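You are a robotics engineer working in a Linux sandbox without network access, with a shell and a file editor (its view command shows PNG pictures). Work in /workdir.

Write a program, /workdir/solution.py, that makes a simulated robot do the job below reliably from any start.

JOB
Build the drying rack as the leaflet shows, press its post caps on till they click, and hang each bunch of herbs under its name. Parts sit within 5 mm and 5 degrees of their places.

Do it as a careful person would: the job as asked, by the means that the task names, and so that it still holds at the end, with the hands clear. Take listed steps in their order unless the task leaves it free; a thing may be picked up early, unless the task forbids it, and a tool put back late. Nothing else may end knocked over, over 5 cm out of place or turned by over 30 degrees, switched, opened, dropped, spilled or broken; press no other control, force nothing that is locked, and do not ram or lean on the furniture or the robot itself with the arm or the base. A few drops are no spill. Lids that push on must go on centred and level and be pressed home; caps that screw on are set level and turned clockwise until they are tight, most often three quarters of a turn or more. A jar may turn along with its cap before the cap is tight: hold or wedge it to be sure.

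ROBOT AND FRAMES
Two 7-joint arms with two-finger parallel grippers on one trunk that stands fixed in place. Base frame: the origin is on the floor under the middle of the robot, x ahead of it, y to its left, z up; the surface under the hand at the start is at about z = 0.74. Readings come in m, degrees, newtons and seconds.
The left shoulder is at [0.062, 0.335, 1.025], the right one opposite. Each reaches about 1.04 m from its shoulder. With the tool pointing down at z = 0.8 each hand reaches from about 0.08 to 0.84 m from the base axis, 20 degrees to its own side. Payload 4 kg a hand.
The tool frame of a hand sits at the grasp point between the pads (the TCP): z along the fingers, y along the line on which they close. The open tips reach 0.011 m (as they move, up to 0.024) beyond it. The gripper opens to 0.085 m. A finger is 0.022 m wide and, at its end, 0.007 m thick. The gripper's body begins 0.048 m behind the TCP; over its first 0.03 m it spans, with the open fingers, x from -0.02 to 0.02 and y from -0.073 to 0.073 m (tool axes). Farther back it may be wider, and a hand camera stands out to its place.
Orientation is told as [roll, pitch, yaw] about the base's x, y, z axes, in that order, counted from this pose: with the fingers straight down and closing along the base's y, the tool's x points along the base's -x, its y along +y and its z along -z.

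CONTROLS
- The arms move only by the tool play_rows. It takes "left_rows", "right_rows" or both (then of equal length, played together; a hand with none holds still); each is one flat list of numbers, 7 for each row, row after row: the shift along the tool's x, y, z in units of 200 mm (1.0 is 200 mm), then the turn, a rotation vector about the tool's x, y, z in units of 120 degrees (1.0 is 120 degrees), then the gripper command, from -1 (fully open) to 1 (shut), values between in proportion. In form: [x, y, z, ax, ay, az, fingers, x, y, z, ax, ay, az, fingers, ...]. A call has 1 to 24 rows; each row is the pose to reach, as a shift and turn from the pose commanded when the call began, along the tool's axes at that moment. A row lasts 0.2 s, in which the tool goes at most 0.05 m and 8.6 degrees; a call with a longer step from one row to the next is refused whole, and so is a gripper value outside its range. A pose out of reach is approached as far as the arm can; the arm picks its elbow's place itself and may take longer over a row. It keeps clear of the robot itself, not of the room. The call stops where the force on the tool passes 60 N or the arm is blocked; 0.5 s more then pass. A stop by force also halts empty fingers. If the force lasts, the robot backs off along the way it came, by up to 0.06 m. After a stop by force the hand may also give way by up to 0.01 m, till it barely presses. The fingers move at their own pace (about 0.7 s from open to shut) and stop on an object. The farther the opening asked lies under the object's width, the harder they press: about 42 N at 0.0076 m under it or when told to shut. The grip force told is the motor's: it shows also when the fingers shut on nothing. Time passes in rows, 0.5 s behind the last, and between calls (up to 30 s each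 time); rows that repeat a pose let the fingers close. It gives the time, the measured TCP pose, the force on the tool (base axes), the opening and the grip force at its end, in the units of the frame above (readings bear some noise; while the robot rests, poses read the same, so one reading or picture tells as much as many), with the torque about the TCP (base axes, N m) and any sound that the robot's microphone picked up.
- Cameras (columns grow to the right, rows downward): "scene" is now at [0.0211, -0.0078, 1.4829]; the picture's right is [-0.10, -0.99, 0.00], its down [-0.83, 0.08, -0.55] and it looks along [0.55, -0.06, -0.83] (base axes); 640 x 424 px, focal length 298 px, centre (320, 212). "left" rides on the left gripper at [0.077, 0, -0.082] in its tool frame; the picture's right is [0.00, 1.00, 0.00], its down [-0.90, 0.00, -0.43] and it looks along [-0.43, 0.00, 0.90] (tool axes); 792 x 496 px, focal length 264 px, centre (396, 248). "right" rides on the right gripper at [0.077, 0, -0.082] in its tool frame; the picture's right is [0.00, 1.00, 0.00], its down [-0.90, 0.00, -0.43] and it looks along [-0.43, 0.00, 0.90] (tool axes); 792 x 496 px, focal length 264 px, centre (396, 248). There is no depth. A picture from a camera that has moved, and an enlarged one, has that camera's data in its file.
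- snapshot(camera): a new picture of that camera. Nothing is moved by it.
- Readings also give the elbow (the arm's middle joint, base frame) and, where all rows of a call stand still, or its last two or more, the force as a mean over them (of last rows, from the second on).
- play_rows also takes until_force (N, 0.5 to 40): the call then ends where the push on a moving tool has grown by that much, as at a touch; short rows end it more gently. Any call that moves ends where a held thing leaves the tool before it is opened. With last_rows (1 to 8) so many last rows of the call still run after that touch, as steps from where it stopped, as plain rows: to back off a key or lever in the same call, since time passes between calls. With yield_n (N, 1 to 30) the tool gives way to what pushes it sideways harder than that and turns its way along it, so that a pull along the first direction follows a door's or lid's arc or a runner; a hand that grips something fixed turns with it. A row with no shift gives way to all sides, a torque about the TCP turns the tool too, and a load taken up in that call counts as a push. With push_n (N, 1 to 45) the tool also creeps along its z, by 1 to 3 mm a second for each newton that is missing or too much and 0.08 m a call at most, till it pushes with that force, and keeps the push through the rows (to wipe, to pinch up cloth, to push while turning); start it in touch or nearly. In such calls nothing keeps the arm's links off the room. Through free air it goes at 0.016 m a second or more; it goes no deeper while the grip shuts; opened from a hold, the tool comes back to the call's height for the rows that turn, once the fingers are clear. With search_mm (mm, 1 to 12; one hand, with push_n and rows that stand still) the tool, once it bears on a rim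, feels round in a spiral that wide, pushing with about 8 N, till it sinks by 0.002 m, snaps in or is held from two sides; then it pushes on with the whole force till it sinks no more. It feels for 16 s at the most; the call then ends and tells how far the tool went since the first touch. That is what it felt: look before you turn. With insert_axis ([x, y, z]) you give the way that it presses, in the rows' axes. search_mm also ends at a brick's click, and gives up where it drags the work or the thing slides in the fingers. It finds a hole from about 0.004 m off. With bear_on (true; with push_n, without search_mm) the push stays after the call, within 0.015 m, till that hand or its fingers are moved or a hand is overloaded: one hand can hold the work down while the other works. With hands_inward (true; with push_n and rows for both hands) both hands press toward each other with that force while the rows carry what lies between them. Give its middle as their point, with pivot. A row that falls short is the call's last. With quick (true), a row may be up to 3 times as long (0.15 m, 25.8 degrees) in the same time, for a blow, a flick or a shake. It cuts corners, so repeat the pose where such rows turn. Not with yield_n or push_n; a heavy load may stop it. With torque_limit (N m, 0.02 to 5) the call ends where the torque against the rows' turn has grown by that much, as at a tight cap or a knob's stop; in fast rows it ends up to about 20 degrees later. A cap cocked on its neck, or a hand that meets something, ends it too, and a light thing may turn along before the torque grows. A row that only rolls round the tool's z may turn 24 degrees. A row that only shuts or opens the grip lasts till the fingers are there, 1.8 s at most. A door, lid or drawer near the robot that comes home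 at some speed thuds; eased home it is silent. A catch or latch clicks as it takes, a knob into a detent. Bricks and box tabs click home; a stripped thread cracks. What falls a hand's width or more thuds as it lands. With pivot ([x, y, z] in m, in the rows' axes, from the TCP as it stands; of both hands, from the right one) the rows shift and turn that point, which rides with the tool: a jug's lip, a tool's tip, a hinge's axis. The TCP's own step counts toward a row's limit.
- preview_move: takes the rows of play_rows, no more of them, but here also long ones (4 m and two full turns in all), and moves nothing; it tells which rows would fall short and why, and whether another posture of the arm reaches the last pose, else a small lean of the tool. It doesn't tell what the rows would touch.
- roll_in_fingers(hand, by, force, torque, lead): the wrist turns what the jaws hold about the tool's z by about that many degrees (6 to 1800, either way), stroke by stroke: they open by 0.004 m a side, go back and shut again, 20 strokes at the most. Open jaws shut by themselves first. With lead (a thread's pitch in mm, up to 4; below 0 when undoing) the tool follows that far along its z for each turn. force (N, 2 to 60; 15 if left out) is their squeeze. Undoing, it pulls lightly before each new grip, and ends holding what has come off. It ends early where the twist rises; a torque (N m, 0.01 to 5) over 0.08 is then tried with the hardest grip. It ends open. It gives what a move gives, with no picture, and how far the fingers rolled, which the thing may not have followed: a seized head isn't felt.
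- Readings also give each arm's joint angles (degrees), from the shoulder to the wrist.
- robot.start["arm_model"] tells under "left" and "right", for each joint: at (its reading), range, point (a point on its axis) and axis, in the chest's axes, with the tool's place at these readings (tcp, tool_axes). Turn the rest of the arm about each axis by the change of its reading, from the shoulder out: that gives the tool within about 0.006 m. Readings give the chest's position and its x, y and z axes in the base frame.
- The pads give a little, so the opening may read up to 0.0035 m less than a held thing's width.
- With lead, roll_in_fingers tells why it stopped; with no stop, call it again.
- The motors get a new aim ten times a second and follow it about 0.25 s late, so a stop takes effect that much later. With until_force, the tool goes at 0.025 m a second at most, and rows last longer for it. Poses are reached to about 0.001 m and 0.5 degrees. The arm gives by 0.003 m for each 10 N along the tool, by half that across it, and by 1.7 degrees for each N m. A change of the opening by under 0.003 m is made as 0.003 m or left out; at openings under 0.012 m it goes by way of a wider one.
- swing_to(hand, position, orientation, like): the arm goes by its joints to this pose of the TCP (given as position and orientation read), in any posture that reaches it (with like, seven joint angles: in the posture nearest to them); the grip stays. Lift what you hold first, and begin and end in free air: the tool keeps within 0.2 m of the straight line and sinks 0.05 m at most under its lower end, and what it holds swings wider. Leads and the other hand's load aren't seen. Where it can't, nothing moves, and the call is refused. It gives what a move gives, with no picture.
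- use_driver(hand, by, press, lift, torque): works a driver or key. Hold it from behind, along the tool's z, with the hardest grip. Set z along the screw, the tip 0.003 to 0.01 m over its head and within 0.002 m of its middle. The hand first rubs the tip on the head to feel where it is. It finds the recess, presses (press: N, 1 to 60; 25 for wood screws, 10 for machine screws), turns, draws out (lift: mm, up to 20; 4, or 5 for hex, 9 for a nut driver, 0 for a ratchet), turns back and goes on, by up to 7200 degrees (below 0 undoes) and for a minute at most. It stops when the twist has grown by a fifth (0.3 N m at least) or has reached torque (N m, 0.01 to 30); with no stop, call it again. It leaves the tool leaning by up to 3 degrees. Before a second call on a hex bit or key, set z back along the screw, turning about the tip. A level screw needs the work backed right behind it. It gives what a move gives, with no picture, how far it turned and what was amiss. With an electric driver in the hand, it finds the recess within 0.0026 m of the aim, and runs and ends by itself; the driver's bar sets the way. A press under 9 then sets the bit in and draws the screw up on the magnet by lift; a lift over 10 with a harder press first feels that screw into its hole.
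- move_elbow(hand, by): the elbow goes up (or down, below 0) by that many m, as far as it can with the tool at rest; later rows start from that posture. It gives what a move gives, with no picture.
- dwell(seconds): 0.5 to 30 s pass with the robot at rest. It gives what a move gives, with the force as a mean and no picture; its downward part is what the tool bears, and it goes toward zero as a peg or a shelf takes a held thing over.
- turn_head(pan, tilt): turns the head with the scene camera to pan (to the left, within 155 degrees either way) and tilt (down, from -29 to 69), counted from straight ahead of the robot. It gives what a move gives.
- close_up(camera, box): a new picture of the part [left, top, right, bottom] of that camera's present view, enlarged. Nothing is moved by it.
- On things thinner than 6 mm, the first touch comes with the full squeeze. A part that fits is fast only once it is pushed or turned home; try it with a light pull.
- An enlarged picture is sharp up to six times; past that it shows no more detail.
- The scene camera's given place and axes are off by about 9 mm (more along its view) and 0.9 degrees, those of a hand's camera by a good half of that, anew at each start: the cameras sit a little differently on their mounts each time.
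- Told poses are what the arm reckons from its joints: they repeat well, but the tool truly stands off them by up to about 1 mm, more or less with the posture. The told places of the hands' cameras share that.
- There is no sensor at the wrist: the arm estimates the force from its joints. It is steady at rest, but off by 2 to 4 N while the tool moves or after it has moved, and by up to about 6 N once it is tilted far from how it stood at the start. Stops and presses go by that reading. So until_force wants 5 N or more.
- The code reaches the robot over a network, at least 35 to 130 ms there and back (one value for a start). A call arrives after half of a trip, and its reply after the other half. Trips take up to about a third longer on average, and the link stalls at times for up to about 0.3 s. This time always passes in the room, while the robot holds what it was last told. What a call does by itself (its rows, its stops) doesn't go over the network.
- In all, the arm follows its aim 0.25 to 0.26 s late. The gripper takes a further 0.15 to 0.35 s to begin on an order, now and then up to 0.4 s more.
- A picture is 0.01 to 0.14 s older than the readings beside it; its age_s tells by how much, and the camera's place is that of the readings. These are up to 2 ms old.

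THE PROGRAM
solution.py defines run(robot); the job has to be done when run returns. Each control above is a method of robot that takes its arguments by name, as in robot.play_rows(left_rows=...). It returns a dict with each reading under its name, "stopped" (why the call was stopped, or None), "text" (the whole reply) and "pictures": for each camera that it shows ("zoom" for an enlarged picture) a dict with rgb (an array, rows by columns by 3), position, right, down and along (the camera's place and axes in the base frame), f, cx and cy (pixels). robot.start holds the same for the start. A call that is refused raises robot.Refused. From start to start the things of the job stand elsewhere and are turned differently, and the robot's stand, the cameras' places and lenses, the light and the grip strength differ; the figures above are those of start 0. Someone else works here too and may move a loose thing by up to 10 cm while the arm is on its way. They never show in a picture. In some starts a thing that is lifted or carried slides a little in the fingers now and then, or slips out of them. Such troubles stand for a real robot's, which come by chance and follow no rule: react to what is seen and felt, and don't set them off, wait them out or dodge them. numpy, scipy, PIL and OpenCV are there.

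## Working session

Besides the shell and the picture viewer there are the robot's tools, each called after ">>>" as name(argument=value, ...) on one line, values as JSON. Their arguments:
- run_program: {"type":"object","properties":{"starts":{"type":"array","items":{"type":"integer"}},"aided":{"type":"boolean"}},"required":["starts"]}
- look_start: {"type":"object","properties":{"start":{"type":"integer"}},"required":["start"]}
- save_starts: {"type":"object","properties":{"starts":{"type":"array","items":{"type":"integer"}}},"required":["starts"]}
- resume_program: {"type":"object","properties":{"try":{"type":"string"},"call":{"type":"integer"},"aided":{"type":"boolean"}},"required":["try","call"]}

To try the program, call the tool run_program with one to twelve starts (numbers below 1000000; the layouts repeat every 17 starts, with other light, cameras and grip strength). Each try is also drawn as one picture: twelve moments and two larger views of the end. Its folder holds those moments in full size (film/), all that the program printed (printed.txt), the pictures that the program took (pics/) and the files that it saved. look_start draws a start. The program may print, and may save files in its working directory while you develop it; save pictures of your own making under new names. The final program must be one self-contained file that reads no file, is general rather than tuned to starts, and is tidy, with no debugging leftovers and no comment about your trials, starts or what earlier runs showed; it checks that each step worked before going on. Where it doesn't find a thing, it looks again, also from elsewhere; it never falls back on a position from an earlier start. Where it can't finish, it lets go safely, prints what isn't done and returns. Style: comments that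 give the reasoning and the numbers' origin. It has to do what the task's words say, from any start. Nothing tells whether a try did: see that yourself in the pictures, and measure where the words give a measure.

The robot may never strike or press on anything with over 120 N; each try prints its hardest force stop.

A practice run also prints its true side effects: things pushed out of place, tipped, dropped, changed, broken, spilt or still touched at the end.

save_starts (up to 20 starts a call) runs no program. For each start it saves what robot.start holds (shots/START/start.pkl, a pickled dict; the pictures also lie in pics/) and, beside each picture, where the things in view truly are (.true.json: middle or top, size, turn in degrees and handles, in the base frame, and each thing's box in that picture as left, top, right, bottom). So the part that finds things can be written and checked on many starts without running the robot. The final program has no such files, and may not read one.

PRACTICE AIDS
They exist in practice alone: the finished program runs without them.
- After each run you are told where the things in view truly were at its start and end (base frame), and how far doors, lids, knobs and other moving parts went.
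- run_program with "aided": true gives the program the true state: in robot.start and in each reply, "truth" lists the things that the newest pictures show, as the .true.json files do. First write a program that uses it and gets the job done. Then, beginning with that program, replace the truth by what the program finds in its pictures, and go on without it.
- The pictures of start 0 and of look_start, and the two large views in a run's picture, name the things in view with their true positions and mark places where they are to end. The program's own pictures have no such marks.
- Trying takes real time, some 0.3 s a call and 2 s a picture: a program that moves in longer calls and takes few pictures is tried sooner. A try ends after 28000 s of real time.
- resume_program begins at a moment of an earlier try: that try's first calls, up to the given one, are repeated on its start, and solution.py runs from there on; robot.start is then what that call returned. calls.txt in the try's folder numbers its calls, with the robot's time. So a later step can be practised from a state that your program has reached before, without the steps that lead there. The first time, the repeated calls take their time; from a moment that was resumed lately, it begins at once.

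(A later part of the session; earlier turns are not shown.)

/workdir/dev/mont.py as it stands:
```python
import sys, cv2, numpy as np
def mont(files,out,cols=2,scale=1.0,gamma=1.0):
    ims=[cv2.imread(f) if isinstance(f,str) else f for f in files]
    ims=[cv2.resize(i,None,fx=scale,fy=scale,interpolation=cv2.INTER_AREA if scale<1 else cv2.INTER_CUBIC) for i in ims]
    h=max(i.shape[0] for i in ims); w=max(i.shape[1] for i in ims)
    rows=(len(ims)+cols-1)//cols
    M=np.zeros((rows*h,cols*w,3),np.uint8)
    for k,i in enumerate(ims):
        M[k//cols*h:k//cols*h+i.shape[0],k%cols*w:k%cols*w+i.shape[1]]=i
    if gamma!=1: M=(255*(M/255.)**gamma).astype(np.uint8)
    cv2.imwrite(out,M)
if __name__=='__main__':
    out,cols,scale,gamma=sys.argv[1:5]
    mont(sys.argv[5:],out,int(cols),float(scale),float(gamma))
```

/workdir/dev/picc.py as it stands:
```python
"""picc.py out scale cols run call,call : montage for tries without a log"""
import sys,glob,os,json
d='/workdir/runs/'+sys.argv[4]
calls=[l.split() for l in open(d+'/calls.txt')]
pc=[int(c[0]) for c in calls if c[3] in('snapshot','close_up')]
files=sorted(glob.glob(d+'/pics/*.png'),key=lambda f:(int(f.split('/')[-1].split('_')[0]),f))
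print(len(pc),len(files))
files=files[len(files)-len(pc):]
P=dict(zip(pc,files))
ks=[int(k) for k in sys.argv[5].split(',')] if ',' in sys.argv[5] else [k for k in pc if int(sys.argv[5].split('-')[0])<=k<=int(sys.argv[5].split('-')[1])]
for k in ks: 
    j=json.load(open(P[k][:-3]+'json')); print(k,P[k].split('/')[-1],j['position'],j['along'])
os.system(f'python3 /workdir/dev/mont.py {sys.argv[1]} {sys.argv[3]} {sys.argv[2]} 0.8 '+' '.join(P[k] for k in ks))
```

```bash
cd /workdir && sed -n 110,182p src/25_parts.py; cat src/55_holds.py; sed -n 120,268p src/35_find.py
```

```text
    s.solid((-13, -11, -104), (13, 11, -70))
    return s.done()


def pad_shape(opening):
    """What a hand's own camera sees of its 22 x 37.5 pads, in the tool frame: the dark inner
    faces and the pale strips beside them."""
    s = Shape()
    y, z = opening / 2 / MM, tip_reach(opening) / MM
    for side in (-1, 1):
        s.line((-11, side * y, z - 3), (-11, side * y, z - 37))
        s.line((-8, side * y, z), (8, side * y, z))
        for out in (1.1, 6.3):
            s.line((11, side * (y + out), z - 3), (11, side * (y + out), z - 37))
        s.line((11, side * (y + 1.5), z - 37.5), (11, side * (y + 6), z - 37.5))
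    return s.done()


class Kind:
    """A kind of part: its shape, how many the kit has, its outer bulk (boxes, mm), its tone
    and the ways it can lie on the table, the usual one first."""

    def __init__(self, name, shape, count, bulk, tone, lies):
        self.name, self.shape, self.count, self.tone = name, shape, count, tone
        self.bulk = np.sort(np.array(bulk, float), axis=1) * MM
        self.corners = np.array([c for lo, hi in self.bulk for c in itertools.product(*zip(lo, hi))])
        self.middle = (self.corners.min(0) + self.corners.max(0)) / 2
        self.length = np.ptp(self.corners, axis=0).max()
        self.balls = self.filled()
        self.rests = [shift(z=-apply(R, self.corners - self.middle)[:, 2].min()) @ R @ pose(-self.middle) for R in lies]

    def lie(self, T):
        """How it lies at T: the nearest of its rests, and the heading by which that is turned."""
        rest = max(self.rests, key=lambda rest: rest[2, :3] @ T[2, :3])
        R = T @ inv(rest)
        return rest, heading((R[0, 0] + R[1, 1], R[1, 0] - R[0, 1]))  # this holds if it is tilted or rolled, too

    def filled(self):
        """The bulk filled with balls (x, y, z, radius), for keeping it clear while it is carried."""
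        balls = []
        for lo, hi in self.bulk:
            radius = max((hi - lo).min() / 2, 6 * MM)
            steps = [np.linspace(a + radius, b - radius, int((b - a) / radius / 2.5) + 1) if b - a > 2.6 * radius
                     else [(a + b) / 2] for a, b in zip(lo, hi)]
            balls += [(*c, 1.3 * radius) for c in itertools.product(*steps)]
        return np.array(balls)


FLAT = np.eye(4)
BASE = Kind("base", base_shape(), 1, [[(-160, -55, 0), (160, 55, 18.5)], [(-157, -22, 18), (-113, 22, 34)],
                                      [(113, -22, 18), (157, 22, 34)]], "dark", [FLAT])
POST = Kind("post", post_shape(), 2, [[(-10, -10, 0), (10, 10, 241)], [(-6, -6, 241), (6, 6, 270)]], "light",
            [turn(Y, 90), turn(Y, 90) @ turn(Z, 90)])
SCREEN = Kind("screen", screen_shape(), 2,
              [[(-113, -45, 0), (113, -37, 16)], [(-113, 37, 0), (113, 45, 16)], [(-113, -45, 0), (-105, 45, 16)],
               [(105, -45, 0), (113, 45, 16)], [(-156, -21, 0), (-113, 21, 16)], [(113, -21, 0), (156, 21, 16)]],
              "light", [FLAT])
RAIL = Kind("rail", rail_shape(), 1, [[(-152, -12, 0), (152, 12, 18)]]
            + [[(peg_x(i) - 4, -PEG_TIP, 5), (peg_x(i) + 4, -12, 13)] for i in range(6)], "light",
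            [FLAT, turn(X, -90)])
KEY = Kind("key", key_shape(), 4, [[(-10, -29, -6), (10, 0, 6)], [(-4, 0, -6), (4, 42, 6)]], "dark",
           [FLAT, turn(Y, 90)])
CAP = Kind("cap", cap_shape(), 2,
           [[(-11, -11, 0), (11, 11, 17)], [(-8, -8, 17), (8, 8, 23)], [(-4, -4, 23), (4, 4, 28)]], "dark",
           [turn(X, angle) for angle in (90, 0, 120, 150)])  # the facets of its dome let it rest aslant
BUNCH = Kind("bunch", bunch_shape(), 6,
             [[(-15, -12, -108), (15, 12, -68)], [(-9, -8, -68), (9, 8, -48)], [(-6, -6, -48), (6, 6, -14)],
              [(-15, -1, -14), (15, 1, 16)]], "herb", [turn(X, 90)])
KINDS = (SCREEN, BASE, RAIL, POST, BUNCH, KEY, CAP)  # large first: their outlines hold look-alikes of the small
# Where the middle of the lettering is, as ranges of x, y and z, and the way that it faces.
LETTERING = {BASE: (((-45, 45), (-55, -55), (4, 15)), -Y), RAIL: (((-45, 45), (-6, 6), (RAIL_HEIGHT,) * 2), Z)}


# ---------------------------------------------------------------- how the parts are held, and where they go

class Hold:
    """How a kind of part is held. places are (point between the pads in mm, closing axis or None
    for a round part, width in mm); spare ones are for moving a part that the others can't get at.
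    For building it in, the fingers must lean towards the part's axis along by (least, best, most)
    degrees. camera is what it costs to have the camera on the side that this axis points to, and
    on the other. The tips stay floor mm above the table."""

    def __init__(self, places, along, lean, camera=(0, 0), floor=1.2, spare=()):
        self.places, self.spare = places, list(spare)
        self.along, self.lean, self.camera, self.floor = along, lean, camera, floor * MM

    def grips(self, T, level, building=False):
        """Every way to take a part that lies at T, to build it in or only to move it, as (its pose
        in the tool frame, width, cost)."""
        for point, axis, width in self.places + ([] if building else self.spare):
            if axis is not None:
                closings = [T[:3, :3] @ axis]
            else:
                closings = [unit(np.cross(T[:3, 2], Z))] if abs(T[2, 2]) < 0.99 else [X, Y, unit(X + Y), unit(X - Y)]
            p, spare = apply(T, np.array(point) * MM), any(point is place[0] for place in self.spare)
            for closing, flip, lean in itertools.product(closings, (0, 180), np.arange(-45, 46, 7.5)):
                if abs(closing[2]) < 0.3:
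                    tool = turn(Z, heading(closing) + 90 + flip) @ DOWN @ turn(Y, lean)
                    ahead = tool[:3, 2]
                    lowest = level + self.floor + 11 * MM * np.hypot(*ahead[:2])  # a leaning pad's corner dips
                    tool[:3, 3] = p + ahead * (min(0.01, (lowest - p[2]) / ahead[2]) - tip_reach(width * MM))
                    grip = inv(tool) @ T
                    cost = self.awkwardness(grip) if building else (lean / 20) ** 2 + 2 * spare
                    if np.isfinite(cost):
                        yield grip, width * MM, cost

    def awkwardness(self, grip):
        """How ill a grip suits building the part in; infinite if it won't do."""
        side, _, ahead = grip[:3, :3] @ self.along
        least, best, most = self.lean
        lean = np.degrees(np.arcsin(np.clip(ahead, -1, 1)))
        return ((lean - best) / 20) ** 2 + self.camera[int(side < 0)] if least <= lean <= most else np.inf


# The leans keep the hand off the rack and let its camera see the joint.
HOLDS = {
    BASE: Hold([((x, 0, 27), axis, 44) for x in (-POST_X, POST_X) for axis in (X, Y)], X, (-90, 0, 90), floor=20.5),
    POST: Hold([((0, 0, 118), axis, 20) for axis in (X, Y)], -Z, (20, 38, 48), (0, np.inf),
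               spare=[((0, 0, z), axis, 20) for z in (60, 180) for axis in (X, Y)]),
    KEY: Hold([((0, -17, 0), X, 20), ((0, -17, 0), Z, 12)], Y, (18, 30, 40), (np.inf, 0), spare=[((0, 6, 0), Y, 71)]),
    SCREEN: Hold([((0, y, 8), Y, 8) for y in (-41, 41)], X, (-16, 0, 16), floor=5),
    RAIL: Hold([((0, 0, 9), Y, 24)], X, (-25, 0, 25), floor=2,
               spare=[((x, 0, 9), Y, 24) for x in (-39, 39)] + [((x, -10, 9), Z, 18) for x in (0, -39, 39)]),
    CAP: Hold([((0, 0, 11), None, 22)], -Z, (5, 22, 50), (0, 0.7), spare=[((0, 0, 14), Z, 28)]),
    BUNCH: Hold([((0, 0, -28), None, 12)], -Z, (-10, 12, 35), (2.5, 0)),
}


# For each kind: the parts that it meets; how far in (mm) it has to be for a picture to tell that it
# has found its joint; and how far short of home it may be let go, since some drop the rest of the way.
FITS = {POST: ((BASE,), 8, 3), KEY: ((BASE, POST), 7, 2.2), SCREEN: ((POST,), 42, 4),
        RAIL: ((POST,), 10, 3), CAP: ((POST, RAIL), 6, 2), BUNCH: ((RAIL,), 8, 2)}


class Seat:
    """A place in the rack, in mm. The part goes the last depth mm along way, first meeting the
    rack at the joints, and is then still high by drop: a bunch is lowered from there, and a cap is
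    let go to be pressed. It may be turned by any of turns about axis."""

    def __init__(self, name, kind, place, way, depth, joints, turns=(0, 180), axis=Z, drop=0.0):
        self.name, self.kind, self.T, self.way = name, kind, pose(np.array(place) * MM), way
        self.depth, self.joints, self.drop = depth * MM, np.array(joints) * MM, drop * MM
        self.turns = [turn(axis, angle) for angle in turns]
        self.hosts, self.entry, self.slack = FITS[kind][0], FITS[kind][1] * MM, FITS[kind][2] * MM
        self.release = self.T if kind is BUNCH else self.before(0)

    def before(self, distance):
        """The part's pose in the rack's frame, that far short of the end of its way in."""
        return pose(self.drop * Z - distance * self.way) @ self.T

    def course(self):
        """Its poses from 40 mm before the joint to where it is let go."""
        return [self.before(self.depth + 0.04), self.before(0), self.release]


def leaflet():
    """The seats in the leaflet's order."""
    sides = (("left", -POST_X), ("right", POST_X))
    top, shoulder = SOCKET_FLOOR + POST_TIP, SOCKET_FLOOR + POST_SHOULDER
    tips = [(x, 0, top) for _, x in sides]
    seats = [Seat(f"the {side} post", POST, (x, 0, SOCKET_FLOOR), -Z, SOCKET_TOP - SOCKET_FLOOR, [(x, 0, SOCKET_TOP)])
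             for side, x in sides]
    for name, z in zip(("lower", "upper"), SOCKET_FLOOR + np.array(KEY_HOLES)):
        seats += [Seat(f"the {name} {side} key", KEY, (x, -10, z), Y, 42, [(x, -10, z)], axis=Y) for side, x in sides]
        seats.append(Seat(f"the {name} screen", SCREEN, (0, 0, z + 6), -Z, top - z - 6, tips))
    seats.append(Seat("the rail", RAIL, (0, 0, shoulder), -Z, top - shoulder, tips, turns=(0,)))
    z = shoulder + RAIL_HEIGHT
    # Pads that hold a cap about its middle reach 3 mm past its mouth, so it is let go 5 mm above the rail.
    seats += [Seat(f"the {side} cap", CAP, (x, 0, z), -Z, top - z - 5, [(x, 0, top)], range(0, 360, 45), drop=5)
              for side, x in sides]
    # The leaflet has the loops 29 mm before the rail's middle line. A loop's top corner comes to
    # rest on the peg when its middle is 8 mm under the peg's axis.
    z = shoulder + RAIL_HEIGHT / 2
    seats += [Seat(f"the bunch for peg {i + 1}", BUNCH, (x, -29, z - 8), Y, PEG_TIP - 29, [(x, -PEG_TIP, z)], drop=8)
              for i, x in enumerate(map(peg_x, range(6)))]
    return seats


    if kind is BUNCH:  # it has no flat face to lie level on
        height, tilt = max(height, 2.0), 3.0
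    elif kind is CAP and T[2, 2] < -0.2:  # nor has a dome
        tilt = 8.0
    return Guess(kind.shape, T, spread((mm, mm, height), (tilt, tilt, degrees)), pose(apply(T, kind.middle)))


def likeness(kind, T, views, others=()):
    """How well the pictures show this part lying at T, from 0 to 1: it must cover its place
    in its own tone, with bare table about it."""
    rng = np.random.default_rng(0)
    boxes = kind.shape.boxes
    sizes = np.cbrt(np.prod(boxes[:, 1] - boxes[:, 0], axis=1))  # so that pegs and tenons have a say
    picked = boxes[rng.choice(len(boxes), 300, p=sizes / sizes.sum())]
    inner = apply(T, picked[:, 0] + rng.uniform(0.15, 0.85, (300, 3)) * (picked[:, 1] - picked[:, 0]))
    corners = apply(T, kind.corners)
    plan = Plan(corners.min(0) - 0.012, corners.max(0) + 0.012, 2 * MM)
    gap = distance_transform_edt(~plan.outline(kind, T)) * plan.cell
    band = plan.point(np.argwhere((gap > 3 * MM) & (gap < 8 * MM)), corners[:, 2].min())
    cover = colours(views, inner, others, "things")
    if np.isfinite(cover).mean() < 0.25:
        return 0.0
    about = colours(views, band, list(others) + [(kind.shape, T)], "things" if kind is BUNCH else "wood")
    bare = 1 - average(about, 1.0)[0]
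    light, warmth, green = np.nanmedian(colours(views, inner, others), axis=0)
    # Walnut is 0.3 to 0.9 darker than the table, the pale wood about as bright. Glare may pale either.
    amiss = {"dark": sum((light > -0.1, warmth < 0.35, green > 0.03)), "light": sum((light < -0.3, warmth < 0.35)),
             "herb": 9 * (stems(T, views) < 0.06)}[kind.tone]
    return average(cover, 0.0)[0] * bare * 0.75 ** amiss


def patch(T, x, y, z):
    """Points that fill a box (ranges in mm) of a part at T."""
    return apply(T, np.array(list(itertools.product(*(np.linspace(*r, 6) for r in (x, y, z))))) * MM)


def stems(T, views):
    """How green a bunch at T is between its twine and its flowers."""
    return average(colours(views, patch(T, (-3, 3), (-3, 3), (-60, -42))), 0.0)[2]


def flowers(T, views):
    return average(colours(views, patch(T, (-9, 9), (-4, 4), (-100, -78))), 0.0)


def labels(T, views):
    return np.array([average(colours(views, patch(T, peg_x(i) + np.array([-15, 15]), (-6, 6), (RAIL_HEIGHT,) * 2)), 0.0)
                     for i in range(6)])


def on_its_face(T, views, others):
    """A lying post's pose, rolled by a quarter turn if its key holes say so. Its edges look alike on
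    any face, but seen from above a hole is darker than the wood by 1, and a plain face even within 0.2."""
    rolled = T @ turn(Z, 90)
    up, sideways = (T, rolled) if abs(T[2, 1]) > abs(T[2, 0]) else (rolled, T)
    top = 10 * np.sign(up[2, 1])
    patches = [np.vstack([patch(up, (-2.5, 2.5), (top, top), (z + beside - 4, z + beside + 4)) for z in KEY_HOLES])
               for beside in (0, -17)]
    holes, wood = (average(colours(views, points, others), np.nan)[0] for points in patches)
    return T if np.isnan(wood - holes) else up if wood - holes > 0.5 else sideways


def settle(kind, T, views, others, mm, **leeway):
    """A score from 0 to 1 for a part lying within some mm of T, and its fitted guess."""
    guess = lying(kind, T, mm, mm / 2 if kind.length > 0.2 else 10 if kind is CAP else 5, **leeway)
    fit([guess], views, others)
    if kind is POST:
        guess.T = on_its_face(guess.T, views, others)
    return likeness(kind, guess.T, views, others) * (0.5 + 0.5 * guess.share), guess


def settle_aslant(kind, poses, views, others):
    """The good fits of a part that has fallen with one end onto another, some 20 mm high, near
    one of these poses. With so much freedom, half of the edges may match by chance."""
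    rng, tilt, tries = np.random.default_rng(0), min(10, np.degrees(0.01 / kind.length)), []
    for T in itertools.islice(itertools.cycle(poses), 100):
        middle, raised = pose(apply(T, kind.middle)), shift(z=rng.uniform(0, 0.012))
        T = raised @ middle @ twist(rng.normal(size=6) * spread(2, 1.5 * tilt)) @ inv(middle) @ T
        tries.append(settle(kind, T, views, others, 3.0, height=4.0, tilt=tilt))
    return [t for t in tries if t[1].share > 0.65]


def look_alikes(kind, place, rests):
    """The poses of a part in these rests at a place on the table. From afar a post's foot is
    hardly told from its top, or a cap's mouth from its dome or side."""
    yaws = {POST: (0, 180), RAIL: (0, 180), KEY: (0, 180), CAP: range(0, 360, 30)}.get(kind, (0,))
    return [place @ turn(Z, yaw) @ rest for rest in rests for yaw in yaws]


def spot(kind, rests, views, plan, things, level, others, count):
    """The poses of up to count parts of a kind, the likeliest first. things is the map of what
    is still unexplained, and others are the (shape, pose) of the parts already known."""
    found = []
    for rest in rests:
        for place in candidates(kind, rest, plan, things, level, count + 2):
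            tries = [settle(kind, T, views, others, 3.0) for T in look_alikes(kind, place, [rest])]
            score, guess = max(tries, key=lambda t: t[0])
            found.append((score * (1 if rest is rests[0] else 0.85), guess))  # in doubt, the usual rest
    note(kind.name, np.array(sorted((f[0] for f in found), reverse=True)))  # dev
    distinct = []
    for score, guess in sorted(found, key=lambda t: -t[0]):
        middle = apply(guess.T, kind.middle)
        known = any(np.linalg.norm(apply(U, kind.middle) - middle) < 0.02 for U in distinct)
        drawn = kind is BASE and guess.share < 0.45  # the leaflet's drawing has its tone, but a third of its edges
        if score > LIKELY and not known and not drawn:
            distinct.append(guess.T)
    return distinct[:count]


def reconcile(views, points):
    """For each hand's camera, the turn about its TCP that makes the views agree best on where
    among these points things lie. It is rough, but unlike edges it has no false rests."""
    cameras = list(dict.fromkeys(v.camera for v in views))
    seen = np.array([v.shows(points, 10) for v in views])
    blurred = [cv2.GaussianBlur(v.things, (0, 0), 2.5) for v in views]

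    def turns(x):
        return {c: inv(c.on_tool) @ twist(np.r_[0, 0, 0, r]) @ c.on_tool for c, r in zip(cameras, x.reshape(-1, 3))}

    def mismatch(x):
        maps = np.array([v.at(b, v.project(points, v.T @ turns(x)[v.camera])[0]) for v, b in zip(views, blurred)])
        return (maps - (maps * seen).sum(0) / np.maximum(seen.sum(0), 1))[seen]

    x, step = np.zeros(3 * len(cameras)), np.radians(0.2)
    for _ in range(8):
        J = np.array([mismatch(x + e) - mismatch(x - e) for e in step * np.eye(len(x))]).T / (2 * step)
        x -= np.linalg.lstsq(J, mismatch(x), rcond=None)[0]
    return turns(x)


def calibrate_on_pads(camera, views):
    """The shift of a hand's camera that lays the open pads where it sees them. Its place is told to
    about 3 mm across its view and 6 mm along it, and the search goes five times as far."""
    views = [copy.copy(view) for view in views if view.camera is camera]
    for view in views:
        view.T, view.blocked = camera.on_tool, unblocked
    shape, origin = pad_shape(camera.hand.width), np.eye(4)
    shifts = itertools.product(range(-15, 16, 5), range(-15, 16, 5), range(-28, 29, 7))
    tries = [Guess(shape, pose(camera.on_tool[:3, :3] @ s * MM), spread(2.5, 0), origin) for s in shifts]
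    for pads in tries:
        fit([pads], views)
    pads = Guess(shape, max(tries, key=lambda guess: guess.score).T, spread(1, 0), origin)
    fit([pads], views)
    note("pads", pads.share, pads.shown, pads.T[:3, 3] / MM)  # dev
    if pads.share < 0.6:  # a right fit finds nine tenths of their edges, a false one half
        raise Trouble(f"the {camera.name} camera can't make out its own pads")
    return inv(camera.on_tool) @ inv(pads.T) @ camera.on_tool
```

```bash
cd /workdir && cat src/30_fit.py; cat dev/t_tum.py; tail -5 dev/states.txt; ls runs/044_start180/*.pkl | head -40 | tr '\n' ' '
```

```text
# ---------------------------------------------------------------- pictures and edge fitting

def camera_pose(picture):
    axes = np.array([picture["right"], picture["down"], picture["along"]]).T
    return pose(picture["position"], Rotation.from_matrix(axes).as_matrix())


def unblocked(points, eye):
    return np.zeros(len(points), bool)


class View:
    """A picture with its camera. mount corrects the camera's told place; blocked tells which
    points the robot itself hides."""

    def __init__(self, camera, picture, mount=np.eye(4), blocked=unblocked):
        self.camera, self.blocked = camera, blocked
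        self.T = camera_pose(picture) @ mount
        self.f, self.centre = picture["f"], np.array([picture["cx"], picture["cy"]]) - 0.5
        self.smooth = cv2.GaussianBlur(np.asarray(picture["rgb"], np.float32), (0, 0), 0.7)
        self.size = np.array(self.smooth.shape[1::-1])
        self.tones = self.things = self.wood = None  # maps of the picture that tones() makes when asked

    @property
    def eye(self):
        return self.T[:3, 3]

    def project(self, points, T=None):
        """Pixels and depths of points, for the camera at T if given."""
        c = apply(inv(self.T if T is None else T), points)
        return self.f * c[..., :2] / np.maximum(c[..., 2:], 1e-3) + self.centre, c[..., 2]

    def shows(self, points, border=3):
        uv, depth = self.project(points)
        seen = (depth > 0.03) & (uv > border).all(-1) & (uv < self.size - 1 - border).all(-1)
        seen[seen] = ~self.blocked(points[seen], self.eye)
        return seen

    def at(self, image, uv):
        """Values of an image of this view at any array of pixels."""
        flat = uv.reshape(-1, 2).astype(np.float32)
        count = len(flat)
        flat = np.resize(flat, (count // 1000 + 1, 1000, 2))  # OpenCV limits a map's sides
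        values = cv2.remap(image, flat, None, cv2.INTER_LINEAR, borderMode=cv2.BORDER_REPLICATE)
        return values.reshape(flat.size // 2, -1)[:count].reshape(uv.shape[:-1] + image.shape[2:])


class Edges:
    """Short pieces of a shape's visible edges in one view, each with the picture's edge
    strength along a line across it, out to reach (m at the part) on either side."""

    STEPS = 41  # samples on each line

    def __init__(self, view, shape, T, reach, others=(), keep=None):
        self.view = view
        eye = apply(inv(T), view.eye)
        a, b = shape.edges(eye)
        # Pieces of about 10 pixels, but 2 to 8 mm: long enough to average the grain away.
        piece = np.clip(10 * np.linalg.norm((a + b) / 2 - eye, axis=1) / view.f, 2 * MM, 8 * MM)
        counts = np.maximum(1, np.linalg.norm(b - a, axis=1) // piece).astype(int)
        edge = np.repeat(np.arange(len(a)), counts)
        part = np.concatenate([(np.arange(n) + 0.5) / n for n in counts])
        half = ((b - a) / counts[:, None] * 0.35)[edge]
        points = a[edge] + part[:, None] * (b - a)[edge]
        if keep is not None:
            points, half = points[keep(points)], half[keep(points)]
        world = apply(T, points)
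        seen = view.shows(world, 6)
        seen[seen] = ~hidden(shape.boxes, (points + 1.2 * MM * unit(eye - points))[seen], eye, 0.25 * MM)
        for other, place in others:
            near = apply(inv(place), world[seen] + 1.2 * MM * unit(view.eye - world[seen]))
            seen[seen] = ~hidden(other.boxes, near, apply(inv(place), view.eye))
        uv, depth = view.project(world)
        along = view.project(apply(T, points + half))[0] - uv
        seen &= np.linalg.norm(along, axis=1) > 0.14 * view.f * np.linalg.norm(half, axis=1) / np.abs(depth)
        self.points, self.uv, along = points[seen], uv[seen], along[seen]
        self.normal = unit(along)[:, ::-1] * (1, -1)
        self.pixel = depth[seen] / view.f  # size of a pixel at each piece, m
        self.step = np.maximum(reach / self.pixel / (self.STEPS // 2), 0.25)  # pixels
        self.strength = self.profiles(along) if seen.any() else np.zeros((0, self.STEPS))

    def profiles(self, along):
        offsets = np.arange(self.STEPS) - self.STEPS // 2
        line = self.uv[:, None] + (self.step[:, None] * offsets)[..., None] * self.normal[:, None]
        gap = (np.maximum(self.step, 1.0)[:, None] * self.normal)[:, None]
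        ahead, behind = (sum(self.view.at(self.view.smooth, line + t * along[:, None] + side)
                             for t in np.linspace(-1, 1, 5)) / 5 for side in (gap, -gap))
        # Taken relative to the light about it, an edge is as strong in the shade as in the sun.
        r, g, b = ((ahead - behind) / (ahead.mean(1, keepdims=True) + 14)).transpose(2, 0, 1)
        return np.sqrt(((r + g + b) / 3) ** 2 + (r - b) ** 2 + (g - (r + b) / 2) ** 2)

    def offsets(self, T, camera):
        """Where the pieces fall on their lines (pixels) for these poses of part and camera."""
        uv = self.view.project(apply(T, self.points), camera)[0]
        return np.sum((uv - self.uv) * self.normal, axis=1)

    def nearest(self, offsets, width):
        """The edge that best suits each piece, as an offset, with a weight from 0 to 1. Strong
        edges count more, and those further off than width (m) less."""
        g = self.strength
        mid = g[:, 1:-1]
        peak = (mid > g[:, :-2]) & (mid >= g[:, 2:])
        fine = 0.5 * (g[:, :-2] - g[:, 2:]) / np.minimum(g[:, :-2] - 2 * mid + g[:, 2:], -1e-6)
        place = (np.arange(1, self.STEPS - 1) - self.STEPS // 2 + np.clip(fine, -1, 1)) * self.step[:, None]
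        width = np.maximum(width / self.pixel, 0.7)[:, None]
        worth = peak * mid ** 2 / (mid ** 2 + 0.12 ** 2) / (1 + ((place - offsets[:, None]) / width) ** 2) ** 2
        best = worth.argmax(1)[:, None]
        return np.take_along_axis(place, best, 1)[:, 0], np.take_along_axis(worth, best, 1)[:, 0]

    @property
    def noise(self):
        """Scatter of a measured edge in pixels: a third of a pixel, and 0.15 mm for its easing."""
        return np.hypot(0.35, 0.15 * MM / self.pixel)


def slopes(function, count):
    """Derivatives at zero of a function of so many small numbers."""
    value = function(np.zeros(count))
    return np.array([function(1e-5 * e) - value for e in np.eye(count)]).T / 1e-5


def best_offset(edges, J, sigma):
    """Searches the range that sigma allows for the change of pose that lays most pieces on
    edges. Plain descent would settle on whichever edge happens to be next."""
    rng = np.random.default_rng(0)
    strength = np.vstack([e.strength for e in edges]).astype(np.float32)
    rows = np.arange(0, len(J), 1 + len(J) // 500)
    strength = strength / (strength + 0.2)
    J = (J / np.concatenate([e.step for e in edges])[:, None])[rows]
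    best = np.zeros(len(sigma))
    for scale, blur in ((1.0, 2.0), (0.4, 1.3), (0.15, 0.8)):
        smooth = cv2.GaussianBlur(strength, (13, 1), blur, borderType=cv2.BORDER_CONSTANT)
        tries = best + np.vstack([0 * best, rng.normal(size=(1200, len(sigma))) * sigma * scale])
        index = np.clip(np.rint(tries @ J.T).astype(int) + Edges.STEPS // 2, 0, Edges.STEPS - 1)
        score = smooth[rows, index].mean(1) * (1 - 0.01 * np.sum((tries / sigma) ** 2, axis=1))
        best = tries[score.argmax()]
    return best


class Guess:
    """A pose that fit() may improve: T may be off by sigma along and about the axes of frame.
    With a shape it is a part's pose, and keep may choose the edges to go by. Without one it is
    the correction of a camera's place, in the camera's own axes."""

    def __init__(self, shape, T, sigma, frame, keep=None):
        self.shape, self.T, self.sigma, self.frame, self.keep = shape, T, np.maximum(sigma, 1e-6), frame, keep
        self.shown = 0    # how many pieces of its edges are in view
        self.share = 0.0  # of these, how many were found where the pose puts them
        self.score = 0.0  # the same as a sum, to choose between poses that show more or fewer edges

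    def at(self, x):
        return self.frame @ twist(x) @ inv(self.frame) @ self.T

    def reach(self):
        """How far its edges may lie from where they are expected."""
        points = 0.7 * Z[None] if self.shape is None else apply(self.T, self.shape.edges(Z)[0])
        if self.keep is not None:
            points = points[self.keep(apply(inv(self.T), points))]
        lever = np.linalg.norm(apply(inv(self.frame), points), axis=1).max(initial=0)
        return 2.5 * max(self.sigma[:3].max(), lever * self.sigma[3:].max())


def fit(guesses, views, others=(), cameras=None):
    """Moves the guesses till their edges match the views. others are (shape, pose) of things
    that may hide them; cameras maps a camera to the guess of its correction."""
    cameras = cameras or {}
    unknowns = list(guesses) + list(cameras.values())
    slot = {id(u): slice(6 * i, 6 * i + 6) for i, u in enumerate(unknowns)}
    sigma = np.concatenate([u.sigma for u in unknowns])
    x = np.zeros(len(sigma))
    told = {id(v): v.T for v in views}

    def eye(view, x):
        camera = cameras.get(view.camera)
        return told[id(view)] if camera is None else told[id(view)] @ camera.at(x[slot[id(camera)]])

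    def offsets(guess, edges, x):
        return edges.offsets(guess.at(x[slot[id(guess)]]), eye(edges.view, x))

    def measure(reach):
        """All edge pieces, with how each moves with the unknowns."""
        pieces, rows = [], []
        for view in views:
            view.T = eye(view, x)
            for g in guesses:
                rest = list(others) + [(o.shape, o.at(x[slot[id(o)]])) for o in guesses if o is not g]
                edges = Edges(view, g.shape, g.at(x[slot[id(g)]]), reach(g), rest, g.keep)
                if len(edges.uv):
                    J = np.zeros((len(edges.uv), len(x)))
                    for u in filter(None, (g, cameras.get(view.camera))):
                        spot = np.eye(len(x))[slot[id(u)]]
                        J[:, slot[id(u)]] = slopes(lambda d: offsets(g, edges, x + d @ spot), 6)
                    pieces.append((g, edges))
                    rows.append(J)
        return pieces, np.vstack(rows or [np.zeros((0, len(x)))])

    def search(group, reach):
        pieces, J = measure(reach)
        for u in group:
            mine = np.abs(J[:, slot[id(u)]]).sum(1) > 0
            ends = np.cumsum([len(e.uv) for _, e in pieces])
            edges = [e for (_, e), end in zip(pieces, ends) if mine[end - 1]]
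            if edges:
                x[slot[id(u)]] += best_offset(edges, J[mine][:, slot[id(u)]], u.sigma)

    loose = [c for c in cameras.values() if c.reach() > 3 * MM]
    if loose:
        search(loose, lambda g: min(max(c.reach() for c in loose), 45 * MM))
    search(guesses, lambda g: np.clip(g.reach(), 2 * MM, 20 * MM))
    found = {}
    for reach in (3 * MM, 1.5 * MM):
        pieces, J = measure(lambda g: reach)
        if not pieces:
            break
        noise = np.concatenate([e.noise for _, e in pieces])
        for width in np.geomspace(reach / 3, 0.35 * MM, 4):
            now = [offsets(g, e, x) for g, e in pieces]
            found = {(id(g), id(e)): e.nearest(o, width) for (g, e), o in zip(pieces, now)}
            place, weight = np.hstack(list(found.values()))
            # Neighbouring pieces share their errors, so four count as one against the prior.
            w = weight / noise ** 2 / 4
            pull = J.T @ (w * (place - np.concatenate(now))) - x / sigma ** 2
            x += np.linalg.solve(J.T * w @ J + np.diag(sigma ** -2), pull)
    for view in views:
        view.T = eye(view, x)
    for u in unknowns:
        weights = np.concatenate([w for (owner, _), (_, w) in found.items() if owner == id(u)] or [[]])
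        u.T, u.shown = u.at(x[slot[id(u)]]), len(weights)
        u.share, u.score = np.sum(weights > 0.25) / max(u.shown, 8), np.sum(weights - 0.3)


"""t_tum.py run state call [confirm_call]: search in a logged picture, then plan the rest"""
import os,sys
rdir,state,call=sys.argv[1:4]; extra=sys.argv[4:]
sys.argv=[sys.argv[0],f'{rdir}/state_{state}.pkl']
src=open('/workdir/dev/t_sim.py').read(); head,tail=src.split("B=load_state(sys.argv[1])")
exec(head); t0=time.time()
B=load_state(sys.argv[1]); b=B.bench; pics=pictures_of(rdir); start,L=pickle.load(open(rdir+'/log.pkl','rb'))
for h in B.hands:
    if h.load: p=h.load; h.load=None; b.lose(p)
def see(n):
    B.body.reading=[r for _,_,r in L[:n] if 'time' in r][-1]
    for h in B.hands: h.tool=h.read_tool()
    v=view_of(B,pics[n]); v.camera.hand.tool=v.tool; v.blocked=v.camera.blocked(); return v
os.environ['V']='1'
b.search([see(int(call))],tumbled=True); p=b.parts[-1]; print(p.kind.name,p.on_edge,p.middle,b.missing())
for n in extra: print(b.confirm(p,[see(int(n))]),p.on_edge)
del os.environ['V']; _B=B
exec("B=_B"+tail)
runs/025_start63/state_32.pkl
runs/023_start47/state_48.pkl
runs/025_start48/state_48.pkl
runs/020_start32/state_62.pkl
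runs/023_start50/state_47.pkl
runs/044_start180/log.pkl runs/044_start180/state_0.pkl runs/044_start180/state_110.pkl runs/044_start180/state_134.pkl runs/044_start180/state_144.pkl runs/044_start180/state_164.pkl runs/044_start180/state_173.pkl runs/044_start180/state_194.pkl runs/044_start180/state_204.pkl runs/044_start180/state_232.pkl runs/044_start180/state_243.pkl runs/044_start180/state_265.pkl runs/044_start180/state_275.pkl runs/044_start180/state_296.pkl runs/044_start180/state_306.pkl runs/044_start180/state_338.pkl runs/044_start180/state_347.pkl runs/044_start180/state_370.pkl runs/044_start180/state_375.pkl runs/044_start180/state_383.pkl runs/044_start180/state_406.pkl runs/044_start180/state_420.pkl runs/044_start180/state_430.pkl runs/044_start180/state_455.pkl runs/044_start180/state_470.pkl runs/044_start180/state_478.pkl runs/044_start180/state_503.pkl runs/044_start180/state_512.pkl runs/044_start180/state_533.pkl runs/044_start180/state_542.pkl runs/044_start180/state_563.pkl runs/044_start180/state_572.pkl runs/044_start180/state_592.pkl runs/044_start180/state_601.pkl runs/044_start180/state_627.pkl runs/044_start180/state_636.pkl runs/044_start180/state_65.pkl runs/044_start180/state_661.pkl runs/044_start180/state_72.pkl runs/044_start180/state_99.pkl 
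```

```bash
cd /workdir && sed -n 1,40p dev/t_sim.py | cut -c1-200; sed -n 1,28p dev/replay.py | cut -c1-220; grep -n "class Camera" -A75 src/50_hand.py | cut -c1-160; grep -n "rail" runs/044_start180/notes.txt | cut -c1-200 | head -20
```

```text
"""plans a whole job from a state with all moves made true by fiat: finds dead ends in the planning"""
import os
os.environ['OMP_NUM_THREADS']=os.environ['OPENBLAS_NUM_THREADS']='1'
exec(open('/workdir/dev/replay.py').read())
cv2.setNumThreads(1)
import traceback
def fake(B):
    b=B.bench
    class R:
        class Refused(Exception): pass
        def __getattr__(s,n): raise End(n)
    B.body.robot=R()
    def setq(h,q):
        T=h.chain.forward(q)[0][0]; B.body.reading[h.name+'_joint angles']=list(q); h.tool=T
    def play(s,poses,**o):
        steps,strain=s.chain.trace(s.q,poses)
        if not np.isfinite(strain[0]): note('  (strained)',s.name,steps[-1,0])
        setq(s,steps[-1,0]); s.tool=poses[-1]
        B.body.reading[s.name+'_width']=max(s.opening,s.want if getattr(s,'want',0) else 0)
    Hand.play=play
    Hand.swing=lambda s,q:setq(s,q)
    Hand.press=lambda s,w,m:True
    Camera.look=lambda s,p=None:s
    Handler.check=lambda s,h,p,felt=False:None
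    take=Handler.take
    def t(s,part,grasp,then=None):
        grasp.hand.want=grasp.width; take(s,part,grasp,then)
    Handler.take=t
    lg=Hand.let_go
    def l(s): s.want=0; lg(s)
    Hand.let_go=l
    Rack.find=lambda s,v:s.T
    Rack.holds=lambda s,*a:True
    Fitting.holds=lambda s:True
    Fitting.measure=lambda s,*a,**k:None
    def ff(s,base): 
        base.checked=True
        if base.kind is BASE and base.T[:3,1]@base.middle<0: base.T=base.T@turn(Z,180)
    Builder.find_lettering=ff
class Stop(Exception): pass
exec(open('/workdir/dev/load.py').read())
import os
def note(*a): print(*[round(float(x),2) if isinstance(x,(float,np.floating)) else x for x in a],flush=True)
class End(Exception): pass
def load_run(d):
    start,L=pickle.load(open(d+'/log.pkl','rb'))
    for k,p in start['pictures'].items(): p['rgb']=cv2.imread(f'{d}/pics/000_{k}.png')[:,:,::-1]
    files=[f for f in sorted(glob.glob(d+'/pics/*.png'),key=lambda f:(int(f.split('/')[-1].split('_')[0]),f)) if '/000_' not in f]; i=0
    for n,kw,r in L:
        for p in r.get('pictures',{}).values(): p['file']=files[i]; i+=1
    return start,L
class Replay:
    class Refused(Exception): pass
    def __init__(s,d): s.start,s.L=load_run(d); s.i=0
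    def __getattr__(s,name):
        def f(**kw):
            if s.i>=len(s.L): raise End('log ends')
            n,k,r=s.L[s.i]; s.i+=1
            if n!=name: raise End(f'call {s.i}: {name} but log has {n}')
            if 'refused' in r: raise s.Refused(r['refused'])
            r=dict(r); r['pictures']={a:dict(p,rgb=cv2.imread(p['file'])[:,:,::-1]) for a,p in r['pictures'].items()}
            return r
        return f
def all_views(d):
    """every picture of a run as a View, with the body's state at that moment"""
    R=Replay(d); body=Body(R); out=[]
    for n,kw,r in R.L:
        if 'refused' in r: R.i+=1; continue
46:class Camera:
47-    """A camera on a hand or on the head, with the correction of its told place."""
48-
49-    def __init__(self, body, name, hand=None):
50-        self.body, self.name, self.hand = body, name, hand
51-        self.mount = np.eye(4)
52-        self.table = None  # the bare table's colour in this camera
53-        self.first = View(self, body.robot.start["pictures"][name])
54-        self.told = RIDES[name] if hand else self.first.T
55-
56-    def carrier(self):
57-        return self.hand.tool if self.hand else np.eye(4)
58-
59-    @property
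60-    def on_tool(self):
61-        return self.told @ self.mount
62-
63-    def place(self):
64-        return self.carrier() @ self.on_tool
65-
66-    def correct(self, change, views):
67-        self.mount = self.mount @ change
68-        for view in views:
69-            if view.camera is self:
70-                view.T = view.T @ change
71-
72-    def look(self, points=None):
73-        """A new view: the whole picture, or as enlarged as will still show the points."""
74-        whole, box = self.first.size, None
75-        if points is not None:
76-            uv = np.clip(self.first.project(points, self.place())[0], 0, whole)
77-            size = whole * max((np.ptp(uv, axis=0) / whole).max() * 1.1, 1 / 6)  # sharp up to six times
78-            if size[0] < 0.8 * whole[0]:
79-                corner = np.clip((uv.min(0) + uv.max(0) - size) / 2, 0, whole - size)
80-                box = [int(v) for v in np.r_[corner, corner + size]]
81-        if box:
82-            picture = self.body.call("close_up", camera=self.name, box=box)["pictures"]["zoom"]
83-        else:
84-            picture = self.body.call("snapshot", camera=self.name)["pictures"][self.name]
85-        if self.hand:  # a picture tells the hand's pose more finely than a reading does
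86-            self.hand.tool = camera_pose(picture) @ inv(self.told)
87-        else:
88-            self.told = camera_pose(picture)
89-        return View(self, picture, self.mount, self.blocked())
90-
91-    def blocked(self):
92-        """A test for what the robot hides from this camera as it stands now."""
93-        balls = np.vstack([h.limbs(h.q)[0] if h is self.hand else h.balls(h.q, False)[0] for h in self.body.hands])
94-        if not self.hand:
95-            return lambda points, eye: behind(balls, points, eye)
96-        into, fingers = inv(self.hand.tool), finger_boxes(self.hand.width)
97-        return lambda points, eye: behind(balls, points, eye) | hidden(fingers, apply(into, points), apply(into, eye))
98-
99-
100-class Hand:
101-    """One arm with its gripper. load is the part it holds, grip that part's pose in the tool
102-    frame, and gripped the opening that was read on it."""
103-
104-    def __init__(self, body, name):
105-        self.body, self.name = body, name
106-        start = body.reading
107-        self.chain = Chain(start["arm_model"][name], pose(start["chest position"], np.array(start["chest axes"]).T))
108-        self.side = np.sign(self.chain.shoulder[1])
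109-        self.opening, self.load, self.grip, self.gripped = OPEN, None, None, 0.0
110-        self.tool = self.read_tool()
111-        self.camera = Camera(body, name, self)
112-        # Its parking places beside the shoulder, near and far, and the room that it takes at the far one.
113-        self.parks = [shift(x, y * self.side, z) @ turn(Z, 180 + yaw * self.side) @ DOWN
114-                      for x, y, z, yaw in ((0.32, 0.52, 1.08, 45), (0.1, 0.72, 1.12, 80))]
115-        self.parked = Obstacles([], self.balls(self.chain.postures(self.parks[1])[0])[0])
116-
117-    def read(self, what):
118-        return np.array(self.body.reading[f"{self.name}_{what}"])
119-
120-    def read_tool(self):
121-        R = Rotation.from_euler("xyz", self.read("orientation"), degrees=True).as_matrix()
14:[15 30s] rail [0.86 0.86 0.19]
24:[18 61s] path 20 [ 0.63 -0.02] -99.16 ['screen', 'rail']
34:[33 92s] path 20 [0.63 0.04] -99.16 ['rail']
36:[36 98s] confirm rail 0.94 0.94 240 [-0.8   0.17  0.63  0.   -0.03  0.  ]
37:[39 104s] took rail 24.0 32.4 [-0.3  1.3  1.6]
38:[40 104s] confirm rail 0.92 0.98 189 [-0.17  0.09  0.29  0.03 -0.01 -0.09]
55:[65 165s] aside rail 4 4.69 [0.49 0.01 0.75]
58:[72 184s] confirm rail 0.96 0.94 235 [ 2.4  -0.4   0.85  0.   -0.    0.04]
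243:[338 702s] fill the rail right 3.68 [0.5  0.01 0.75]
246:[342 713s] confirm rail 0.94 0.91 292 [ 0.35 -0.5   0.41 -0.03 -0.08  0.  ]
247:[345 720s] took rail 24.0 32.5 [1.4 0.4 1.4]
248:[346 720s] confirm rail 0.87 0.85 290 [-0.25  0.21 -0.03 -0.02 -0.04 -0.03]
263:[370 762s] holds the rail 0.77 651 0.7 [-0.41  0.3  -0.09  0.14 -0.01 -0.13]
479:[665 1280s] holds the rail 0.61 277 0.8 [-0.73  0.13  0.16  0.73 -0.05 -0.43]
```

```bash
cd /workdir && sed -n 40,70p dev/t_sim.py | cut -c1-200; cat dev/load.py | cut -c1-200; grep -n "def show" -A25 dev/*.py | grep -v backup | cut -c1-200 | head -40; python3 dev/picc.py pics/m.png 0.6 3 047_start195 360-381
```

```text
class Stop(Exception): pass
tr=[0]; log=[]
def note(*a):
    if a[0] in('ease out','hook','TROUBLE','aside','path','  (strained)') or (a[0]=='watch' and a[2] is None): log.append(' '.join(str(round(float(x),2) if isinstance(x,(float,np.floating)) else x) fo
    if os.environ.get("V"): print(round(time.time()-t0),*a,flush=True)
    if a[0]=="TROUBLE":
        tr[0]+=1
        if tr[0]>7: raise Stop()
def checkpoint(b): pass
def show(*a): pass
B=load_state(sys.argv[1]); fake(B); b=B.bench
for h in B.hands: h.want=h.gripped if h.load else 0
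if os.environ.get('MID'):  # things are moved in mid-job
    rng=np.random.default_rng(int(sys.argv[2])); moved=set(); take0=Handler.take; gapmm=float(os.environ.get('GAP',3))
    def take1(s,part,grasp,then=None):
        if id(part) not in moved and rng.random()<float(os.environ['MID']):
            moved.add(id(part))
            for _ in range(200):
                a=rng.uniform(0,2*np.pi); r=rng.uniform(0.03,0.1); p=part
                T=shift(r*np.cos(a),r*np.sin(a))@pose(p.middle)@turn(Z,rng.uniform(-10,10))@pose(-p.middle)@p.T
                if not (b.plan.outline(p.kind,T,gapmm*MM)&(~b.top|b.covered(b.resting([p]),0))).any():
                    log.append(f'moved {p.kind.name} to {apply(T,p.kind.middle)[:2]}'); p.T=T
                    if p.kind is BASE: s.rack.stands_at(T)
                    return
        take0(s,part,grasp,then)
    Handler.take=take1
    _lay=Handler.put_down
    def pd(s,hand,T,r):
        if hand.load: _lay(s,hand,T,r)
    Handler.put_down=pd
    _sl=Builder.slide
import pickle,sys,glob,time,json
for f in sorted(glob.glob('/workdir/src/[1-9]*.py')): exec(compile(open(f).read(),f,'exec'))
sys.path.insert(0,'/workdir/dev'); from mont import mont
np.set_printoptions(suppress=True,precision=2,linewidth=170)
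R0=np.diag([-1.,1,-1])
def toolof(r,h): return pose(r[h+'_position'],Rotation.from_euler('xyz',r[h+'_orientation'],degrees=True).as_matrix()@R0)
def overlay(v,items,scale=1):
    im=np.clip(255*(v.smooth[:,:,::-1]/255)**0.8,0,255).astype(np.uint8).copy()
    if scale!=1: im=cv2.resize(im,None,fx=scale,fy=scale,interpolation=cv2.INTER_CUBIC)
    for s,T in items:
        e=Edges(v,s,T,1.5*MM,[o for o in items if o[1] is not T])
        if not len(e.uv): continue
        p,w=e.nearest(0*e.step,0.35*MM)
        for uv,ww in zip(e.uv,w): cv2.circle(im,tuple(int(round(((c+.5)*scale-.5)*16)) for c in uv),16,(0,255,0) if ww>.25 else (0,0,255),-1,cv2.LINE_AA,4)
    return im
exec(open('/workdir/dev/state.py').read())
dev/t_b.py:15:def show(views,guesses,others=(),watcher=None,eye=None): last['show']=(views,guesses,others,watcher,eye)
dev/t_b.py-16-def draw(name):
dev/t_b.py-17-    views,guesses,others,watcher,eye=last['show']; ims=[]
dev/t_b.py-18-    for v in views:
dev/t_b.py-19-        v=copy.copy(v)
dev/t_b.py-20-        if v.camera is watcher: v.T=v.T@eye.T
dev/t_b.py-21-        im=np.clip(255*(v.smooth[:,:,::-1]/255)**0.8,0,255).astype(np.uint8).copy()
dev/t_b.py-22-        for g in guesses:
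dev/t_b.py-23-            e=Edges(v,g.shape,g.T,1.5*MM,[(o.shape,o.T) for o in guesses if o is not g]+list(others),g.keep)
dev/t_b.py-24-            if len(e.uv):
dev/t_b.py-25-                for uv,ww in zip(e.uv,e.nearest(0*e.step,0.35*MM)[1]): cv2.circle(im,tuple(int(round(c*16)) for c in uv),16,(0,255,0) if ww>.25 else (0,0,255),-1,cv2.LINE_AA,4)
dev/t_b.py-26-        ims.append(im)
dev/t_b.py-27-    cv2.imwrite(name,np.hstack(ims))
dev/t_b.py-28-if sys.argv[2]!='-': exec(open(sys.argv[2]).read())
dev/t_b.py-29-out=open(sys.argv[1],'a')
dev/t_b.py-30-for d in sys.argv[3:]:
dev/t_b.py-31-    only=None
dev/t_b.py-32-    if ':' in d: d,only=d.split(':'); only=[int(x) for x in only.split(',')]
dev/t_b.py-33-    start,L=pickle.load(open(d+'/log.pkl','rb')); pics=pictures_of(d)
dev/t_b.py-34-    notes=[(int(l.split()[0][1:]),l.split()[2:]) for l in open(d+'/notes.txt') if re.match(r'\[\d+ \d+s\] ',l)]
dev/t_b.py-35-    fresh=False
dev/t_b.py-36-    for n,w in notes:
dev/t_b.py-37-        if w[0]=='CHECKPOINT': state=n; fresh=True
dev/t_b.py-38-        if w[0]=='measure' and fresh:
dev/t_b.py-39-            fresh=False; k=int(w[1])
dev/t_b.py-40-            if k!=2 or (only and n not in only): continue
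--
dev/t_cf.py:3:def show(*a): pass
dev/t_cf.py-4-for d in sys.argv[1:]:
dev/t_cf.py-5-    f=max(glob.glob(d+'/state_*.pkl'),key=lambda f:int(f.split('_')[-1][:-4]))
dev/t_cf.py-6-    if f.endswith('state_0.pkl'): continue
dev/t_cf.py-7-    B=load_state(f); b=B.bench; pics=pictures_of(d); n=max(pics); v=view_of(B,pics[n])
dev/t_cf.py-8-    tcp=v.tool@shift(z=0.08) if pics[n]['camera']!='scene' else None
dev/t_cf.py-9-    p=min([p for p in b.parts if not p.seat],key=lambda p:np.linalg.norm((p.middle-tcp[:3,3])[:2]))
dev/t_cf.py-10-    print(d,n,p.kind.name,p.middle); t=time.time(); print('  ->',b.confirm(p,[v]),round(time.time()-t,1))
--
dev/t_cf2.py:9:def show(*a): pass
dev/t_cf2.py-10-for d in sys.argv[1:]:
dev/t_cf2.py-11-    start,L=pickle.load(open(d+'/log.pkl','rb')); pics=pictures_of(d)
dev/t_cf2.py-12-    notes=[(int(l.split()[0][1:]),l.split()[2:]) for l in open(d+'/notes.txt') if re.match(r'\[\d+ \d+s\] ',l)]
212 215
361 405_left.png [0.5873, 0.1343, 1.1202] [-0.0606, -0.5492, -0.8335]
362 406_zoom.png [0.3403, 0.0437, 1.1447] [0.9608, 0.005, -0.2772]
368 412_left.png [0.586, 0.1344, 1.1211] [-0.0493, -0.5496, -0.834]
369 413_zoom.png [0.3403, 0.0437, 1.1447] [0.9608, 0.005, -0.2772]
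372 417_left.png [0.587, 0.1331, 1.1053] [-0.0572, -0.5423, -0.8382]
373 418_zoom.png [0.3403, 0.0437, 1.1447] [0.9608, 0.0049, -0.2772]
375 420_left.png [0.5875, 0.1329, 1.0865] [-0.0573, -0.5422, -0.8382]
376 421_zoom.png [0.3403, 0.0437, 1.1446] [0.9608, 0.005, -0.2772]
379 424_left.png [0.588, 0.1424, 1.1563] [-0.0564, -0.5423, -0.8383]
380 425_zoom.png [0.3403, 0.0437, 1.1447] [0.9608, 0.005, -0.2772]
```

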